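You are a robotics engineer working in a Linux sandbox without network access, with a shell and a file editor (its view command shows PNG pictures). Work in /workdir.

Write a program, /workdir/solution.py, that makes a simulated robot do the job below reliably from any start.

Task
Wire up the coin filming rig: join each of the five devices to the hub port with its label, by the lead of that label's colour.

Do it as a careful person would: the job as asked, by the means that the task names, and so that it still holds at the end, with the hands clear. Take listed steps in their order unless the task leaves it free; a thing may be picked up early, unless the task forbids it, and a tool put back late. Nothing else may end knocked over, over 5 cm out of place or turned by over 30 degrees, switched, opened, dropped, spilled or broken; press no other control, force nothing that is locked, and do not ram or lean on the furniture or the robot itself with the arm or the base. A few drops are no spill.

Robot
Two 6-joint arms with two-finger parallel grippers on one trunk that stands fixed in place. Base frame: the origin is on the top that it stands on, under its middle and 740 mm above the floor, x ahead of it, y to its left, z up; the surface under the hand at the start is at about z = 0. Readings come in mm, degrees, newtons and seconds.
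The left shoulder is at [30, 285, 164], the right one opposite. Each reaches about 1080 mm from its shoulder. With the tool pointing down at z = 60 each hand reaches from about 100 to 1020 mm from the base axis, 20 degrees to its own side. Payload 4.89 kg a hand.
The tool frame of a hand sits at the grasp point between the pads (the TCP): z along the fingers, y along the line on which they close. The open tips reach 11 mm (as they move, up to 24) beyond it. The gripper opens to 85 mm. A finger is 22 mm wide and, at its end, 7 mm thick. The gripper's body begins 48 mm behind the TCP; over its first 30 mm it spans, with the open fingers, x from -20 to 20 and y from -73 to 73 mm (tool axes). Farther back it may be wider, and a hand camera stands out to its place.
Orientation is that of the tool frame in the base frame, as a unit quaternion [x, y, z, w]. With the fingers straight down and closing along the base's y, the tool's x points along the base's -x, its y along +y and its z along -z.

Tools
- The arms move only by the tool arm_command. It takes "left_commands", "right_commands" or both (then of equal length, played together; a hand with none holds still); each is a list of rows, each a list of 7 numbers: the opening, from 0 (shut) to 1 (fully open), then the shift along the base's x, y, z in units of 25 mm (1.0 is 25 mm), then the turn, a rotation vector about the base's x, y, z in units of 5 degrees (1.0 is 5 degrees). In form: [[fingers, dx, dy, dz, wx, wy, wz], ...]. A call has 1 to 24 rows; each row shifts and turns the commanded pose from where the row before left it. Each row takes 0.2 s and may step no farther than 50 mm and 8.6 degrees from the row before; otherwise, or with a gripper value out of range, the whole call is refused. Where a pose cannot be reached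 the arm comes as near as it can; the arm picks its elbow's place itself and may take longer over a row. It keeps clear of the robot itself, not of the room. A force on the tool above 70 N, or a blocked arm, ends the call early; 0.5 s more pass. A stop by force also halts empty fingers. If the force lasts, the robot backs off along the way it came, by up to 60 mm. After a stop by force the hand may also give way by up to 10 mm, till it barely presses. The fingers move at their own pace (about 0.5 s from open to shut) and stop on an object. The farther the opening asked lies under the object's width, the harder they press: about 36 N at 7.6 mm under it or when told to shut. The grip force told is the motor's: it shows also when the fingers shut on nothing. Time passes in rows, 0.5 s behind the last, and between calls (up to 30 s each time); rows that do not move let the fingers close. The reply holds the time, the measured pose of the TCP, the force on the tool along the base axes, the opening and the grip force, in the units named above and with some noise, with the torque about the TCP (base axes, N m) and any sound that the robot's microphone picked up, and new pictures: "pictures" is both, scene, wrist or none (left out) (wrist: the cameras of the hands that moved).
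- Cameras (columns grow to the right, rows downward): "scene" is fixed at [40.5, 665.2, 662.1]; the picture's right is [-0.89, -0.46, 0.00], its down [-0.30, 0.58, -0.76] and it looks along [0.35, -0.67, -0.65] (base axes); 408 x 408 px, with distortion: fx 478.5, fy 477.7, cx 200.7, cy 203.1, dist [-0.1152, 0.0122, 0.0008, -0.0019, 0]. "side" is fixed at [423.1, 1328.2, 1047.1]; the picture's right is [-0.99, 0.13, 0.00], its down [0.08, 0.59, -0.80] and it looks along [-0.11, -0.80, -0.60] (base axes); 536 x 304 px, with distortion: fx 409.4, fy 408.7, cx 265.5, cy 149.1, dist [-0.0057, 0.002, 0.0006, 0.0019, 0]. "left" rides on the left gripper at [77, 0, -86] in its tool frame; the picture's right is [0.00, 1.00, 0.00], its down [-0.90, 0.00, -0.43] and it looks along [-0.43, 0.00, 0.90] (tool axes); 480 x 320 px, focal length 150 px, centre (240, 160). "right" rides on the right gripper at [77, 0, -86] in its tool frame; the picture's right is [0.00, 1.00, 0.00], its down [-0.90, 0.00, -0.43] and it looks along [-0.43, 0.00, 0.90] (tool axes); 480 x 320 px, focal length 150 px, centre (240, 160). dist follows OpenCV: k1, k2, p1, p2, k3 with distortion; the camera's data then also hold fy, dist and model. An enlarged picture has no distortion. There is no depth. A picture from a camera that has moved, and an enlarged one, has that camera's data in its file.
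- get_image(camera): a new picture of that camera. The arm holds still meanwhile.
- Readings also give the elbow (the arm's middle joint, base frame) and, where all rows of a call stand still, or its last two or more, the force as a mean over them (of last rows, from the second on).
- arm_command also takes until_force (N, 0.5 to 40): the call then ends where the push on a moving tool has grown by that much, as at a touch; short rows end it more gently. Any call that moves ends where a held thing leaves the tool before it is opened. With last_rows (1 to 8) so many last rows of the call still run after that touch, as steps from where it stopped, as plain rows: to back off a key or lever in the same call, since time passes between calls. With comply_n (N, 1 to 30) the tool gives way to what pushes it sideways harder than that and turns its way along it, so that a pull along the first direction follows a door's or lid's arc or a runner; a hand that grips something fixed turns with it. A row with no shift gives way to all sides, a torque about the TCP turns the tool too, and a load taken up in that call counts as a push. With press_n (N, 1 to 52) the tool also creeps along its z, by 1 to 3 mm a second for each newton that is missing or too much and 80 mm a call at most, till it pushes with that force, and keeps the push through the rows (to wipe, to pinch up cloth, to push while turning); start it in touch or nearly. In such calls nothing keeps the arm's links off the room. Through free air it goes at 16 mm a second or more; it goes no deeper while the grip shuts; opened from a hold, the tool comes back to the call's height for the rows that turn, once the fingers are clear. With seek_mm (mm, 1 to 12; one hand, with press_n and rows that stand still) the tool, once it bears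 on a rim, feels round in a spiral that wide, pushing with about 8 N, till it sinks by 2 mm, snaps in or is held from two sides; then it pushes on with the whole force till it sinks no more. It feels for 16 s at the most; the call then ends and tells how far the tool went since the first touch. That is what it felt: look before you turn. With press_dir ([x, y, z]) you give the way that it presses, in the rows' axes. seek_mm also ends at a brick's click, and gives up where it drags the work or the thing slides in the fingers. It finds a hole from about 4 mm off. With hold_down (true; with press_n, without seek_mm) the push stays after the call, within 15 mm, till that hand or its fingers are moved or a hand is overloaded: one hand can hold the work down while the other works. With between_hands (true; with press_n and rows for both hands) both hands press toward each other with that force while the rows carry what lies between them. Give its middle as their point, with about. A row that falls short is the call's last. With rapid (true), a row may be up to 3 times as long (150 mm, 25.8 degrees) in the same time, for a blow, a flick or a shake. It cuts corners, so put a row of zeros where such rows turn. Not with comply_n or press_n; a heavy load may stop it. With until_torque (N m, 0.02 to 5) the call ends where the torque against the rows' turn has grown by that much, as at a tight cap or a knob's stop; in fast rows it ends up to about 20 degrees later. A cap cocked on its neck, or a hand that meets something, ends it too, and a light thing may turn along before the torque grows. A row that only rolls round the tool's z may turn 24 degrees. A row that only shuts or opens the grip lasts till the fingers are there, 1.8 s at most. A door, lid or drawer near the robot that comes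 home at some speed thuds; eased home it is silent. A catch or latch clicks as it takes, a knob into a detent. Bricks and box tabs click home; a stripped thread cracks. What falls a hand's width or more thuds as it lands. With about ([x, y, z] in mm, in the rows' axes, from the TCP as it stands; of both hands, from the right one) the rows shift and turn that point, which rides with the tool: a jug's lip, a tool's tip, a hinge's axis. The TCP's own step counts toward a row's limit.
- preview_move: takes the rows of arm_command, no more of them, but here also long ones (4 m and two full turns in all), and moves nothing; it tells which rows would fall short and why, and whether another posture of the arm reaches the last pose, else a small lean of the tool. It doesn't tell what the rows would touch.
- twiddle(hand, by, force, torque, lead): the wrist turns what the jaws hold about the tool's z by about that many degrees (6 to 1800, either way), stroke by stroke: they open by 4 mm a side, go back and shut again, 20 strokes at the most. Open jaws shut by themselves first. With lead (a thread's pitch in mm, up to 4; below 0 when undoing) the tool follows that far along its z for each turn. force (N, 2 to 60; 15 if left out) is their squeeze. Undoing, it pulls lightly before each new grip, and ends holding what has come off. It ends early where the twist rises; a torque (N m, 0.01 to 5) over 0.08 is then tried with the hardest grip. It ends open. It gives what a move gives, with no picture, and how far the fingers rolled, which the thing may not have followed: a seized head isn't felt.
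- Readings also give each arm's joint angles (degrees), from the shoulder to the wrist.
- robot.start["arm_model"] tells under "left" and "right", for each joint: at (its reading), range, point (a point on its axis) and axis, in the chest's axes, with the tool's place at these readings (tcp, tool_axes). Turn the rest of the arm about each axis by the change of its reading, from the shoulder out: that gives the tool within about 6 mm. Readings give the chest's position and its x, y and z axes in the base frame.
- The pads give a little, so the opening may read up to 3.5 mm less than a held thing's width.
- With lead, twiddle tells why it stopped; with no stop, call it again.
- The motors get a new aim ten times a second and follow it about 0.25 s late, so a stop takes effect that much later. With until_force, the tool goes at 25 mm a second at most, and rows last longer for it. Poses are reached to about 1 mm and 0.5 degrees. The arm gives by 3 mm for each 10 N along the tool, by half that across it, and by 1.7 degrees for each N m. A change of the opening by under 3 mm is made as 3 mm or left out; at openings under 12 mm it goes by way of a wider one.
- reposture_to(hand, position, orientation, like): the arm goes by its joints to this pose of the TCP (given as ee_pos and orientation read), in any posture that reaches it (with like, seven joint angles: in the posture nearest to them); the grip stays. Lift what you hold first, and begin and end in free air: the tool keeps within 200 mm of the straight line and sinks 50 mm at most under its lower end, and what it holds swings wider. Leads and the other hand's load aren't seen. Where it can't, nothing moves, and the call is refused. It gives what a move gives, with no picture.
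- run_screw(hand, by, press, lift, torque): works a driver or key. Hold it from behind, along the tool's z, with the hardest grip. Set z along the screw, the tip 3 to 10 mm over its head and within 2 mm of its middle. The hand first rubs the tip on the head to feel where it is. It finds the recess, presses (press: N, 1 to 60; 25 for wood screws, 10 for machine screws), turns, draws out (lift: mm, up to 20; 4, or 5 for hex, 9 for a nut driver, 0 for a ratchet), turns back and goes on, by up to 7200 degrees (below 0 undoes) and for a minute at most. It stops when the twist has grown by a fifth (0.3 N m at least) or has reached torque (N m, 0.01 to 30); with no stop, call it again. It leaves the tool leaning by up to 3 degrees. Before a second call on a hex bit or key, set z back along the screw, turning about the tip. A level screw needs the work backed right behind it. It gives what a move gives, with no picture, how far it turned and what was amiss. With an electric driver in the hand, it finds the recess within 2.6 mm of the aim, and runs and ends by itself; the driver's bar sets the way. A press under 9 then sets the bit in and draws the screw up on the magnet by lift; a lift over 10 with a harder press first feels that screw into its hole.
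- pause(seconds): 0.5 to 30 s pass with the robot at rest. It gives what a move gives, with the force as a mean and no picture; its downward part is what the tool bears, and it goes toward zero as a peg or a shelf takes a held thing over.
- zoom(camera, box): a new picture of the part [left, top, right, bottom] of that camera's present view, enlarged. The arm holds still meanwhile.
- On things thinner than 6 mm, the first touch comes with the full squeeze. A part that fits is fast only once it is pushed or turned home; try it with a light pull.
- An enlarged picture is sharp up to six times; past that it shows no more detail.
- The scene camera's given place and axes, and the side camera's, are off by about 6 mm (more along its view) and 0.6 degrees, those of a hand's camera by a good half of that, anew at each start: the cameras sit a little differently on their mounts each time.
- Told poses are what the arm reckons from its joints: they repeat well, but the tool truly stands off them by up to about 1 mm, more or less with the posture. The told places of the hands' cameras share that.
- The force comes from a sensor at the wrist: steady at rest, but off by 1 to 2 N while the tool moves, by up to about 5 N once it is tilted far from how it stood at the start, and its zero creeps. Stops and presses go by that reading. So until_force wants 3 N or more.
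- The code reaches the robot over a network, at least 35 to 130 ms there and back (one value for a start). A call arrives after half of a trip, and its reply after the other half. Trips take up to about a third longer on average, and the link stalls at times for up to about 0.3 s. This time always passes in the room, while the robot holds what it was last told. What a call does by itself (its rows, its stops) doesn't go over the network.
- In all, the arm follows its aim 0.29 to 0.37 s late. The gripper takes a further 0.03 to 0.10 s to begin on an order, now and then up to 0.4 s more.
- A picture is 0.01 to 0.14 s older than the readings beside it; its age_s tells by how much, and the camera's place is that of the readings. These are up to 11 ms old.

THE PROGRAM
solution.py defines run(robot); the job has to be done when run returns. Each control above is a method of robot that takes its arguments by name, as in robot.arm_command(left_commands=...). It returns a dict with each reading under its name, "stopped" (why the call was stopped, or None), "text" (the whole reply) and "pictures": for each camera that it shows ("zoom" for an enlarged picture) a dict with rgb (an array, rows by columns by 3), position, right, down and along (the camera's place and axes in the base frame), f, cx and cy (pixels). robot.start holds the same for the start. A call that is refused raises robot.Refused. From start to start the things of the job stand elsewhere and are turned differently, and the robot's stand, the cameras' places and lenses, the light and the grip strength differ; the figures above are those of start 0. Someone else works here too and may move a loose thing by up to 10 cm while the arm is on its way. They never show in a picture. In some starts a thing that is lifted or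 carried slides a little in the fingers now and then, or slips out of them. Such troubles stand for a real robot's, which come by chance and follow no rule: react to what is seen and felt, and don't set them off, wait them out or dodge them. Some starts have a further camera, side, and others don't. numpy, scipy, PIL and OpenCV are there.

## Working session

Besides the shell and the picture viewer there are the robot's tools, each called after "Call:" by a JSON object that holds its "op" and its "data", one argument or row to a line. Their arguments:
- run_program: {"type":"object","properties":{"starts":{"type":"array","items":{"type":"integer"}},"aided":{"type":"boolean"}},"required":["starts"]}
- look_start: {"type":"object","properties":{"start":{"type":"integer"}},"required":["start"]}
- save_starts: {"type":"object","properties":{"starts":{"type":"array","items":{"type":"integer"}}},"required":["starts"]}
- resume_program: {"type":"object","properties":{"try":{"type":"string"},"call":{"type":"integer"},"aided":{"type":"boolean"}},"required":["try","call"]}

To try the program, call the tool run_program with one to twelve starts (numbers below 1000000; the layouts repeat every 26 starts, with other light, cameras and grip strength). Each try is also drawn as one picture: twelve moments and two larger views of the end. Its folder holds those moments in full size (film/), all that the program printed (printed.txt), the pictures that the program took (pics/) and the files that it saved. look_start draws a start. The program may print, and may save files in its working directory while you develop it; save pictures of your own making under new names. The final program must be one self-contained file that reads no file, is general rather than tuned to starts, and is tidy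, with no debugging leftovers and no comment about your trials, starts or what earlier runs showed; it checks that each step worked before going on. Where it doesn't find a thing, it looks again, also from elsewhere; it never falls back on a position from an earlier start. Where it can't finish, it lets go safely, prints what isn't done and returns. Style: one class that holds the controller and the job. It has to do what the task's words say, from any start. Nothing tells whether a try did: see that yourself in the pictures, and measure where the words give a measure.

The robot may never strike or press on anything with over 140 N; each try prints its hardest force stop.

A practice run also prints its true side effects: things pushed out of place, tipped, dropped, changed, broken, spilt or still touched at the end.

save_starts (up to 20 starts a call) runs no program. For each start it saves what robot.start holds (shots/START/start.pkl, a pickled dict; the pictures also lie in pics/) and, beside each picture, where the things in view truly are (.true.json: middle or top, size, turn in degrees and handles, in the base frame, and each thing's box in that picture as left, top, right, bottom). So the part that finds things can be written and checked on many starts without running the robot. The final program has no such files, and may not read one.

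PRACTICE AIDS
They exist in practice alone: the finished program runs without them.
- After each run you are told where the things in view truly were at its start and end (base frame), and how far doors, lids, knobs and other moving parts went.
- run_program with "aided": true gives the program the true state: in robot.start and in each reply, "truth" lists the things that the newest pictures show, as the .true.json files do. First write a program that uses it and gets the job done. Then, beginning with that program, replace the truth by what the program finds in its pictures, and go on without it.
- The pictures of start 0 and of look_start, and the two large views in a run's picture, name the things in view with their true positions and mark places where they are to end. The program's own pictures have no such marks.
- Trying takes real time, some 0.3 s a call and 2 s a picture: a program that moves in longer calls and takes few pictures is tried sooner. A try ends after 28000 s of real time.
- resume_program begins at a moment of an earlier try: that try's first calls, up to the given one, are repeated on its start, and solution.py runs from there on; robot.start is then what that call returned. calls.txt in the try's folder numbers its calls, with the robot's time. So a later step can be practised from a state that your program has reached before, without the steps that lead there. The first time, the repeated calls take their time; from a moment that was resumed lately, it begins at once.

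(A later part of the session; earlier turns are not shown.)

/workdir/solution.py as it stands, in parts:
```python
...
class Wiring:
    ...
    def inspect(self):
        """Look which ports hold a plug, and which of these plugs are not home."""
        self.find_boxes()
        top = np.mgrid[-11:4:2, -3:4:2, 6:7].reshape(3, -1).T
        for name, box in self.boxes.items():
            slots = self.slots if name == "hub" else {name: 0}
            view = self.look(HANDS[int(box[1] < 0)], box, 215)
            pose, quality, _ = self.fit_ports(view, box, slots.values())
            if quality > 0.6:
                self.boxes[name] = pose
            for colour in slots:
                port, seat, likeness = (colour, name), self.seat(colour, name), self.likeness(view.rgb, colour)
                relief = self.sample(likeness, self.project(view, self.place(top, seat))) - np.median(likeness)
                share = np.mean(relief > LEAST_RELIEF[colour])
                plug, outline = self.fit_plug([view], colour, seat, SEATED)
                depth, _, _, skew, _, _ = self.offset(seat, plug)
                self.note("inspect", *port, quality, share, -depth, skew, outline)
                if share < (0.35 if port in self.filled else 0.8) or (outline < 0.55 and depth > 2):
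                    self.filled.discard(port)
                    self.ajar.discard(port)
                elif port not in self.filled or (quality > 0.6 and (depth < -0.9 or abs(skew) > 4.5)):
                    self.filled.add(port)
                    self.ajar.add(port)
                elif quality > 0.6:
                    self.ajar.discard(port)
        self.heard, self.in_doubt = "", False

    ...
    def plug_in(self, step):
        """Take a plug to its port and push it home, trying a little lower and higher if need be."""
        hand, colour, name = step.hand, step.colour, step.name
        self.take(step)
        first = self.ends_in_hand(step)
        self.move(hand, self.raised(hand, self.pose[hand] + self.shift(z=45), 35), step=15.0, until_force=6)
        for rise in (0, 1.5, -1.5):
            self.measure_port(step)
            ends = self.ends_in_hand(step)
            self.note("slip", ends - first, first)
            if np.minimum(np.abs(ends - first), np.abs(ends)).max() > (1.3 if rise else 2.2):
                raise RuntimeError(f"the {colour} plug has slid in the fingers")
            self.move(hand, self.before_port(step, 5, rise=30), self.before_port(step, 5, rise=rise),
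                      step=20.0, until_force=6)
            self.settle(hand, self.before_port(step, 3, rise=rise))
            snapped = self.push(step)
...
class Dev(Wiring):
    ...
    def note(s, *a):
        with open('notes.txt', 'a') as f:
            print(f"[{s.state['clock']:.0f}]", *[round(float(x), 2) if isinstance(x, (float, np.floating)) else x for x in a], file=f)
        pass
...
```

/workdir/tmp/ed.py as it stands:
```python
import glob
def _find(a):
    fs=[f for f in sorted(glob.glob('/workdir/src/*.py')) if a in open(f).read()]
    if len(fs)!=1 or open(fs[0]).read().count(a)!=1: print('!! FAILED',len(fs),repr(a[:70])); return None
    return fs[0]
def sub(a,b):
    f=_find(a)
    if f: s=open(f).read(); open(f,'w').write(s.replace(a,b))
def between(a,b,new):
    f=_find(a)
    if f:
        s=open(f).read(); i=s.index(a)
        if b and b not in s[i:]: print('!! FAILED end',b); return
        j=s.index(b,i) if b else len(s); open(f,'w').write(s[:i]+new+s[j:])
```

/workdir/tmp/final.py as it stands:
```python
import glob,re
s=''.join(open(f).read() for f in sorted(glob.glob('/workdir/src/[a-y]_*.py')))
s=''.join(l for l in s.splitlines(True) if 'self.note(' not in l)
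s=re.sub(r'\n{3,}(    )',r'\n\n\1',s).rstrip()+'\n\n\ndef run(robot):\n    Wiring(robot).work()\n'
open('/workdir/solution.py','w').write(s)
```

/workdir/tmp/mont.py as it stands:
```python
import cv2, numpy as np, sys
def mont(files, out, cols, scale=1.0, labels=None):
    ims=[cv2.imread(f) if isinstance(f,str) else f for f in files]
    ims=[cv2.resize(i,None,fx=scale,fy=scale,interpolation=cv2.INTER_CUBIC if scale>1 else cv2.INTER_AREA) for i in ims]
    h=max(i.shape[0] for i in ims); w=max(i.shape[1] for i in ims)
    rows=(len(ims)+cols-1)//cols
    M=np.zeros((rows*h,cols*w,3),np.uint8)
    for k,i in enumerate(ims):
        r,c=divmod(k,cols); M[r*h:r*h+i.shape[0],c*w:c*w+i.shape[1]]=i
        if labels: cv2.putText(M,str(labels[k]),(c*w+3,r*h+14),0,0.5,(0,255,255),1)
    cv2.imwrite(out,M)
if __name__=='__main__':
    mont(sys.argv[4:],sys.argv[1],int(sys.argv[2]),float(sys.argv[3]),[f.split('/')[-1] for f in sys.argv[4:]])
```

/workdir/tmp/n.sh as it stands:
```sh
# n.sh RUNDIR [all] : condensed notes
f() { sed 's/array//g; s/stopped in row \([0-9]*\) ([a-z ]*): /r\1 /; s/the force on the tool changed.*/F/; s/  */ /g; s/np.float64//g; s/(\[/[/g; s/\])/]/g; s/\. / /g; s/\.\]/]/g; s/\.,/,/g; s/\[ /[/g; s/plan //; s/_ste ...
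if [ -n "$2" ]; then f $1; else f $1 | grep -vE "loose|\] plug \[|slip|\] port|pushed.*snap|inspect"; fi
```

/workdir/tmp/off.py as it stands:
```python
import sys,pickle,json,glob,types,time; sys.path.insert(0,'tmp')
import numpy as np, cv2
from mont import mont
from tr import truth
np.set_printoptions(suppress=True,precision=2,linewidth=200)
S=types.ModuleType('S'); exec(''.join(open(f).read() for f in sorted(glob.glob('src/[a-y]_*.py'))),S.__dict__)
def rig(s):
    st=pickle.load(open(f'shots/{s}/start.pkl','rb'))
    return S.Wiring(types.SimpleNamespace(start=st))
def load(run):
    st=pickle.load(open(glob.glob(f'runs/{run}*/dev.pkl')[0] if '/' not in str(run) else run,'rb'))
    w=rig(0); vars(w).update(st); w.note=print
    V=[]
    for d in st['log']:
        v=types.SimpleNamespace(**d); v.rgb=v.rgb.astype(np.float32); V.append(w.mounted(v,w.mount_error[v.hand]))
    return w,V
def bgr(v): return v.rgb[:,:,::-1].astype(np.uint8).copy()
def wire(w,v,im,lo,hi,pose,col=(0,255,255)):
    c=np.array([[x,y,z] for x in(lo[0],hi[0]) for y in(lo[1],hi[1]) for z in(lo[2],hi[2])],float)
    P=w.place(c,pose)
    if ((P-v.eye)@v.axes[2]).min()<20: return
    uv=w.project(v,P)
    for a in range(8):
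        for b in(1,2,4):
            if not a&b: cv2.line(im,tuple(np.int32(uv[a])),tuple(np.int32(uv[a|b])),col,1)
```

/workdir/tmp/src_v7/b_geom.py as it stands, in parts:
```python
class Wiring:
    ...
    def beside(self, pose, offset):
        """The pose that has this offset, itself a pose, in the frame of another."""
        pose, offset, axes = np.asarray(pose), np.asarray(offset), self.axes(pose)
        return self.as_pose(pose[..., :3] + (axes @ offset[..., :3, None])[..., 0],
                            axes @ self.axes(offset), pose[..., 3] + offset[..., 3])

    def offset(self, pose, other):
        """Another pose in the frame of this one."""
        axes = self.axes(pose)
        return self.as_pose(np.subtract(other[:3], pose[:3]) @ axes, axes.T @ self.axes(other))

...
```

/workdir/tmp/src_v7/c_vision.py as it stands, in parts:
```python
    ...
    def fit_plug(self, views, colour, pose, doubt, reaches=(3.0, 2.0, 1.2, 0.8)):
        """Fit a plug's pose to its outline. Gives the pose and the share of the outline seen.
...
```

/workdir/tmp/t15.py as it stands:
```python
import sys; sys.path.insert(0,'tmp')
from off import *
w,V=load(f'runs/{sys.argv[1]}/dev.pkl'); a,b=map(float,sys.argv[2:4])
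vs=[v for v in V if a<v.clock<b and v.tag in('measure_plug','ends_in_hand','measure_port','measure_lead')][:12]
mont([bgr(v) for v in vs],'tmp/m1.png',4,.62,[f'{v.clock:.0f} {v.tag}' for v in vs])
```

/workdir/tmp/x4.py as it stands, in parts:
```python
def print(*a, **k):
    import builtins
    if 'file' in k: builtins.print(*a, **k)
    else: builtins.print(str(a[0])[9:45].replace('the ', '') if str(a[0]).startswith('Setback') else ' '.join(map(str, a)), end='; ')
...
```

```bash
cd /workdir && for r in 27 330; do echo == $r; sh tmp/n.sh 044_start$r all | grep -v inspect | grep -B14 -A9 "does not go" | cut -c1-125; done
```

```text
== 27
[751] slip [0.09 0.11] [1.97 2.24]
[761] pushed [-10.94 -0.15 0.39 0.16 0.06 0.46] [0.1 -0.2 -0.6]
[765] entered False -6.07 [0.3 0.0 -0.2]
[775] port [365.79 319.35 26 0.69] [1.14 -0.09 0.05] 1.0
[775] slip [-0.62 -0.64] [1.97 2.24]
[785] pushed [-9.72 0.04 1.28 -0.02 -0.16 0.58] [0.5 0.0 -0.1]
[789] entered False -4.87 [0.6 -0.1 0.1]
[800] port [365.61 319.38 26 0.65] [-0.18 0.04 -0.04] 1.0
[800] slip [-2.36 -2.79] [1.97 2.24]
[810] pushed [2.68 -0.47 -7.52 0.24 -0.51 1.61] [0.0 0.1 1.3]
[814] entered True -1.11 [0.0 1.1 2.2]
[821] pushed [4.84 0.08 -9.35 0.58 -0.63 3.11] [-30.1 -1.4 3.8]
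[824] pushed [4.78 0.14 -9.45 0.12 -1.17 4.37] [-48.1 -4.9 6.9]
[830] entered False -3.0 [2.3 0.1 3.8]
[833] SETBACK the red plug does not go into the microphone
[863] plug red red [241 203 139] 2.35 0.0 (12 left [0 0 -4] [270 -286] [241 203 139] [334 319 1])
[872] loose [240.23 204.51 8.76 136.28 -0.47 -9.73] 1.0
[872] plug [240.23 204.51 8.76 136.28 -0 -9.73] 1.0
[878] held 12.0 [3.9 -0 3.35 0 0 4.07]
[890] port [365.11 318.92 26 0.48] [-1.09 -0.79 -0.55] 0.91
[890] slip [0.19 0.27] [1.17 0.84]
[900] pushed [-9.36 -0.37 -0.89 -0.01 0.33 0.75] [1.0 -0.3 0.5]
[904] entered False -4.49 [1.1 -0.9 0.3]
[914] port [365.14 318.89 26 0.33] [0.03 -0.02 -0.15] 0.84
[914] slip [-1.65 -1.36] [1.17 0.84]
[925] pushed [4.77 -1.32 -4.5 -0.22 -0.23 2.01] [-2.0 0.2 1.2]
[928] entered True 0.0 [-1.3 -0.2 5.4]
[934] pushed [6.53 -0.8 -4.21 -0.11 -0.46 2.13] [-0.8 -1.5 6.2]
[938] pushed [6.51 -1.21 -4.12 -0.22 -0.46 3.62] [-1.9 -0.4 2.3]
[944] entered False -4.42 [1.5 -0.1 3.1]
[947] SETBACK the red plug does not go into the microphone
[972] plug red red [233 234 120] 2.38 0.0 (12 right [0 0 -8] [380 340] [233 234 120] [334 319 1])
[988] loose [232.05 234.79 9.91 123.1 0.28 -11.7 ] 0.94
[988] plug [232.05 234.79 9.91 123.1 0 -11.7 ] 0.94
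[994] held 12.0 [3.63 -0 3.26 -0 0 8.19]
[1005] port [365.44 319.41 26 0.6 ] [-0.53 -0.16 -0.39] 1.0
[1005] slip [0.07 0.32] [0.62 0.5 ]
[1015] pushed [-3.96 0.4 -1.45 0.43 0.05 1.2 ] [6.4 2.8 -1.3]
[1019] entered True 0.24 [1.7 0.1 0.1]
[1026] pushed [1.21 0.37 -0.66 -0.03 -0.03 1.31] snap [-21.5 1.1 2.3]
== 330
[168] plug [267.51 238.75 6.01 67.59 0 0.34] 0.89
[174] held 11.9 [3.42 0 -0.41 -0 -0 14.84]
[186] port [414.16 219.71 26 0.36] [-0.3 -0.17 1.09] 0.92
[186] slip [0.14 -0.06] [1.73 1.77]
[197] pushed [7.26 -0 -5.23 -0.26 -0.13 1.87] [0.0 0.4 1.0]
[200] entered False -4.1 [1.7 1.2 2.1]
[211] port [414.94 219.59 26 0.12] [0.77 -0.12 -0.24] 0.94
[211] slip [-0.94 -0.76] [1.73 1.77]
[220] pushed [6.55 0.18 1.55 0.01 0.1 0.71] [-2.0 1.6 -0.1]
[224] entered False -4.7 [1.2 0.5 1.2]
[235] port [415.18 219.57 26 0.37] [0.24 -0.02 0.24] 0.95
[235] slip [-0.86 -0.81] [1.73 1.77]
[245] pushed [6.34 -1 -2.23 -0.11 0.2 0.59] [-2.0 1.3 0.6]
[249] entered False -4.45 [1.5 0.7 2.0]
[254] SETBACK the red plug does not go into the microphone
[273] shift red red [264 226 64] 2.38 0.13 (5 left [0 0 0] [270 -286] [223 119 64] [224 61 62])
[286] held 3.2 [0.59 0 4.7 0 0 -0.12]
[305] plug red red [269 167 61] 2.32 0.05 (12 left [0 0 -15] [270 -286] [269 167 61] [383 220 -1])
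[312] loose [269.2 166.65 7.64 63.13 -1.81 -5.47] 0.93
[312] plug [269.2 166.65 7.64 63.13 -0 -5.47] 0.93
[316] blocked 1.71
[319] held 11.9 [2.35 0 -0.95 0 0 15.09]
[330] port [415.3 219.72 26 0.53] [-0.03 -0.16 1.24] 1.0
[330] slip [0.11 0.42] [0.43 0.29]
```

```bash
cd /workdir && python3 tmp/t15.py 044_start330 160 250
```

```text
(no output)
```

View /workdir/tmp/m1.png

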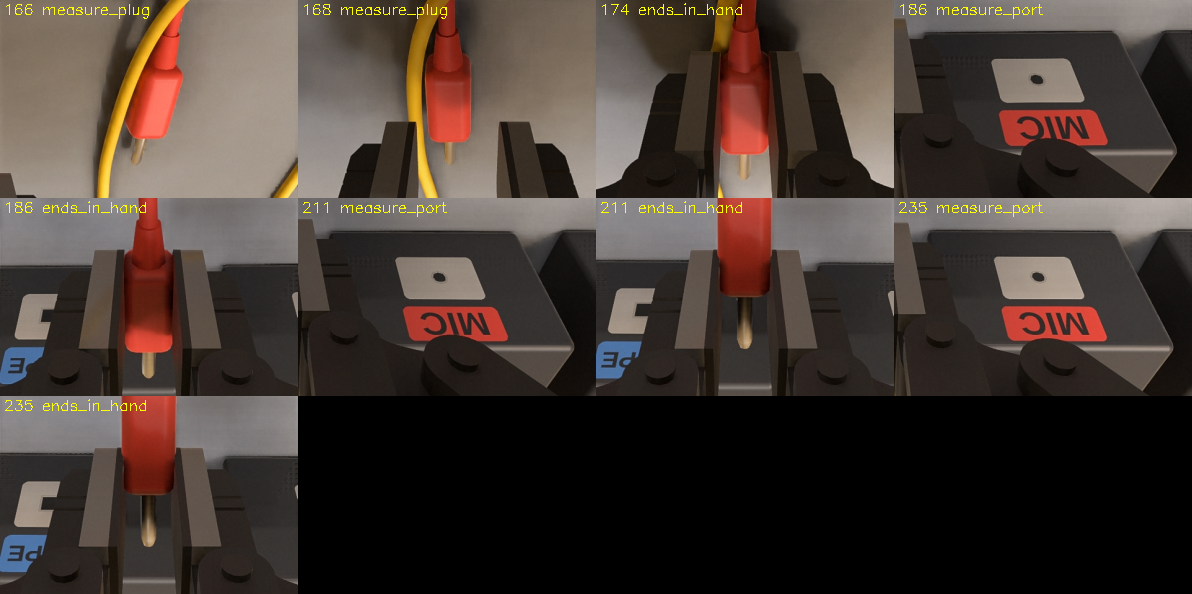

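```bash
cd /workdir && cat > tmp/t19.py <<'EOF'
import glob,re,numpy as np
rows=[]
num=lambda s:[float(x) for x in re.findall(r'-?\d+\.?\d*(?:e-?\d+)?',s)]
for f in sorted(glob.glob('runs/03[04]*/notes.txt')+glob.glob('runs/04*/notes.txt')):
    cur=None
    for l in open(f):
        w=l.split()
        if w[1]=='plan' and w[2]=='plug_step': cur=dict(run=f[5:-10],t=w[0],colour=w[3],n=0,name=w[4])
        elif w[1]=='plan': cur=None
        elif cur is None: continue
        elif w[1]=='plug': cur['pose']=num(l.split('plug')[1])[:7]
        elif w[1]=='blocked': cur['blocked']=num(l.split('blocked')[1])[0]
        elif w[1]=='pinched': cur['pinched']=1
        elif w[1]=='slip' and 'ends' not in cur:
            v=num(l.split('slip')[1]); cur['ends']=np.add(v[:2],v[2:4]); cur['first']=np.array(v[2:4])
        elif w[1]=='pushed' and 'push' not in cur and 'ends' in cur:
            cur['push']=num(l.split('pushed')[1])[:6]; cur['snap']='snap' in l; rows.append(cur)
        elif w[1]=='entered' and 'entered' not in cur: cur['entered']=w[2]=='True'
m=np.array([r['ends'].mean() for r in rows]); ok=np.array([r['snap'] or r.get('entered',False) for r in rows]); sn=np.array([r['snap'] for r in rows]); z=np.array([r['push'][2] for r in rows])
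print(len(rows),ok.mean(),sn.mean())
for a,b in zip([-9,-2,-1.4,-1,-.6,-.3,.3,.6,1,1.4,2],[-2,-1.4,-1,-.6,-.3,.3,.6,1,1.4,2,9]):
    k=(m>=a)&(m<b)
    if k.any(): print(a,b,k.sum(),'ok',ok[k].sum(),'snap',sn[k].sum(),'z',np.round(np.median(z[k&sn]),2) if (k&sn).any() else None)
for r,o in zip(rows,ok):
    if not o or abs(r['ends'].mean())>0.9: print(r['run'],r['t'],r['colour'],r['name'],'OK' if o else 'MISS',r['snap'],r['ends'].round(1),'z,pitch',r['pose'][2],r['pose'][5],'bl',r.get('blocked'),r.get('pinched'),r['push'][:3])
EOF
python3 tmp/t19.py
```

```text
495 0.9878787878787879 0.9515151515151515
-2 -1.4 1 ok 1 snap 0 z None
-1.4 -1 1 ok 0 snap 0 z None
-1 -0.6 7 ok 6 snap 6 z -0.58
-0.6 -0.3 9 ok 9 snap 9 z -0.49
-0.3 0.3 256 ok 256 snap 247 z -0.47
0.3 0.6 153 ok 153 snap 149 z -0.66
0.6 1 54 ok 53 snap 49 z -0.7
1 1.4 9 ok 8 snap 8 z -0.42
1.4 2 2 ok 1 snap 1 z -1.19
2 9 3 ok 2 snap 2 z -0.58
030_start23 [89] white white OK True [-1. -1.] z,pitch 6.08 1.16 bl None None [1.44, -0.26, -0.92]
030_start4 [168] red red OK True [1.1 1.5] z,pitch 6.1 -0.02 bl None None [0.88, 0.5, -0.64]
034_start104 [642] blue hub OK True [1.1 1.2] z,pitch 5.75 4.18 bl None None [5.49, -0.25, -1.6]
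034_start109 [480] yellow hub OK True [1.2 1.2] z,pitch 6.18 -0.02 bl None None [0.36, 0.53, 0.41]
034_start110 [457] yellow yellow OK True [0.8 1.1] z,pitch 6.23 -0.32 bl None None [14.64, 6.38, 0.11]
034_start114 [135] white white OK True [1.8 0.6] z,pitch 5.47 1.08 bl None None [3.84, 0.25, -1.34]
034_start115 [403] green hub MISS False [0.4 0.8] z,pitch 5.41 0.88 bl None None [-11.93, -0.6, 0.15]
034_start124 [354] blue blue OK True [0.9 1.7] z,pitch 6.34 1.3 bl None None [0.89, 0.7, -0.21]
040_start275 [335] white white OK True [2.  1.7] z,pitch 5.22 0.32 bl None None [0.46, -1.11, -1.19]
040_start286 [527] blue hub OK True [1.9 2.5] z,pitch 5.99 1.53 bl 4.27 None [2.24, 0.87, -0.55]
040_start288 [1203] green hub OK False [-2.1 -1.8] z,pitch 8.11 1.03 bl None 1 [4.33, -0.19, 0.95]
040_start288 [1411] green hub MISS False [-1.2 -0.5] z,pitch 9.3 3.06 bl None None [-10.44, -0.94, -0.25]
040_start288 [1498] green hub MISS False [-1.3 -0.7] z,pitch 9.94 3.7 bl None None [-12.21, 0.0, 0.18]
040_start290 [186] red red OK True [1.2 1.3] z,pitch 5.21 -1.02 bl None None [3.89, 0.12, -1.4]
040_start292 [180] red red OK True [1.2 1.1] z,pitch 6.22 -0.28 bl 2.33 None [0.71, 0.3, -0.08]
040_start292 [326] yellow hub OK True [0.9 1.1] z,pitch 6.52 -0.43 bl None None [0.26, -0.1, 0.31]
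041_start288 [1380] green hub OK True [-1.2 -0.6] z,pitch 9.86 2.44 bl None None [-0.25, -0.01, -0.23]
044_start27 [718] red red MISS False [2.1 2.4] z,pitch 7.38 0.53 bl None None [-10.94, -0.15, 0.39]
044_start27 [863] red red MISS False [1.4 1.1] z,pitch 8.76 -9.73 bl None None [-9.36, -0.37, -0.89]
044_start324 [902] yellow yellow OK True [0.7 1.1] z,pitch 6.03 -0.16 bl None None [4.1, -0.17, -1.06]
044_start328 [259] red red OK True [2.2 2.2] z,pitch 6.2 -0.04 bl 2.01 None [-1.03, 0.25, -0.61]
044_start328 [348] white white OK True [0.6 1.3] z,pitch 5.18 0.86 bl 2.26 None [18.5, 0.09, -1.3]
044_start330 [162] red red MISS False [1.9 1.7] z,pitch 6.01 0.34 bl None None [7.26, -0.0, -5.23]
```

```bash
cd /workdir && cat > tmp/t20.py <<'EOF'
import sys,re; sys.path.insert(0,'tmp')
from off import *
num=lambda s:[float(x) for x in re.findall(r'-?\d+\.?\d*(?:e-?\d+)?',s)]
Q=[]
for run in sorted(glob.glob('runs/044_*')):
    w,V=load(f'{run}/dev.pkl'); helds=[]; colour=None
    for l in open(run+'/notes.txt'):
        t=l.split()
        if t[1]=='plan': colour=t[3]
        if t[1]=='held': helds.append((float(t[0][1:-1]),colour,np.array(num(l.split('held')[1])[1:7])))
    last=None
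    for v in V:
        if v.tag!='ends_in_hand': continue
        h=[h for h in helds if h[0]<=v.clock+0.6][-1]
        exp=w.beside(v.pose,h[2]); pose,q=w.fit_plug([v],h[1],exp,S.HELD)
        if last is None or last[0]!=h[0]: last=(h[0],q); continue
        Q.append((round(q,2),round(last[1],2),run[5:],round(v.clock),h[1],w.offset(exp,pose)[[0,2,5]].round(1).tolist()))
print(len(Q),np.percentile([q[0] for q in Q],[5,10,25,50]))
for q in sorted(Q)[:16]: print(q)
EOF
python3 tmp/t20.py
```

```text
132 [0.59 0.67 0.73 0.83]
(np.float64(0.35), np.float64(0.71), '044_start330', 211, 'red', [1.6, -0.2, -0.3])
(np.float64(0.35), np.float64(0.71), '044_start330', 235, 'red', [1.2, 0.1, -0.5])
(np.float64(0.43), np.float64(0.73), '044_start331', 73, 'red', [0.5, -0.3, 0.7])
(np.float64(0.49), np.float64(0.73), '044_start331', 117, 'red', [0.7, -0.6, 0.7])
(np.float64(0.52), np.float64(0.7), '044_start331', 157, 'yellow', [0.8, -1.0, 1.5])
(np.float64(0.57), np.float64(0.66), '044_start328', 329, 'white', [3.4, -2.6, 0.2])
(np.float64(0.58), np.float64(0.68), '044_start331', 220, 'yellow', [0.4, 0.5, 0.5])
(np.float64(0.6), np.float64(0.79), '044_start328', 376, 'white', [3.3, -1.6, 0.1])
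(np.float64(0.63), np.float64(0.7), '044_start331', 271, 'white', [1.2, -0.3, -0.5])
(np.float64(0.63), np.float64(0.81), '044_start331', 320, 'white', [1.0, -0.2, -0.1])
(np.float64(0.65), np.float64(0.6), '044_start328', 850, 'white', [2.8, -2.2, -1.8])
(np.float64(0.66), np.float64(0.71), '044_start330', 186, 'red', [0.2, 2.1, 0.1])
(np.float64(0.66), np.float64(0.72), '044_start327', 292, 'white', [2.8, -1.7, -2.1])
(np.float64(0.67), np.float64(0.59), '044_start328', 232, 'red', [1.8, 3.7, -0.2])
(np.float64(0.67), np.float64(0.71), '044_start105', 81, 'white', [1.9, -1.4, -2.3])
(np.float64(0.68), np.float64(0.55), '044_start326', 114, 'white', [0.9, -0.3, -0.5])
```

```bash
cd /workdir && cat > tmp/p.py <<'EOF'
from ed import *
sub('''        for rise in (0, 1.5, -1.5):
''','''        for rise in np.copysign(1.5, first.sum()) * np.array([0, -1, 1]):
''')
sub('''                self.note("inspect", *port, quality, share, -depth, skew, outline)
''','''                self.note("inspect", *port, quality, share, -depth, skew, outline)
                play = 0.9 if colour == "white" or port in self.pressed else 0.45
''')
sub('''(depth < -0.9 or abs(skew) > 4.5)''','''(depth < -play or abs(skew) > 4.5)''')
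EOF
cd tmp && python3 p.py && cd .. && python3 tmp/final.py && python3 -m py_compile solution.py && awk 'length>120' solution.py | wc -l; cp solution.py tmp/final_v3.py; diff tmp/final_v2.py solution.py
```

```text
0
856a857
>                 play = 0.9 if colour == "white" or port in self.pressed else 0.45
860c861
<                 elif port not in self.filled or (quality > 0.6 and (depth < -0.9 or abs(skew) > 4.5)):
---
>                 elif port not in self.filled or (quality > 0.6 and (depth < -play or abs(skew) > 4.5)):
1065a1067,1073
>     def would_trap(self, plug):
>         """Whether another loose lead lies against a box where this plug's lead is to go in."""
>         foot = np.mgrid[-8:0, -50:51, 0:1].reshape(3, -1).T
>         return any(self.lookup(plug.chart.masks[colour], self.place(foot, self.port(plug.colour, name))).sum() > 100
>                    for name in self.free_ports(plug.colour)
>                    for colour in filter(self.free_ports, COLOURS) if colour != plug.colour)
> 
1076c1084
<                     + 100 * self.misses_near(plug.colour, plug.pose, np.inf))
---
>                     + 1400 * self.would_trap(plug) + 100 * self.misses_near(plug.colour, plug.pose, np.inf))
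1267c1275
<         for rise in (0, 1.5, -1.5):
---
>         for rise in np.copysign(1.5, first.sum()) * np.array([0, -1, 1]):
```

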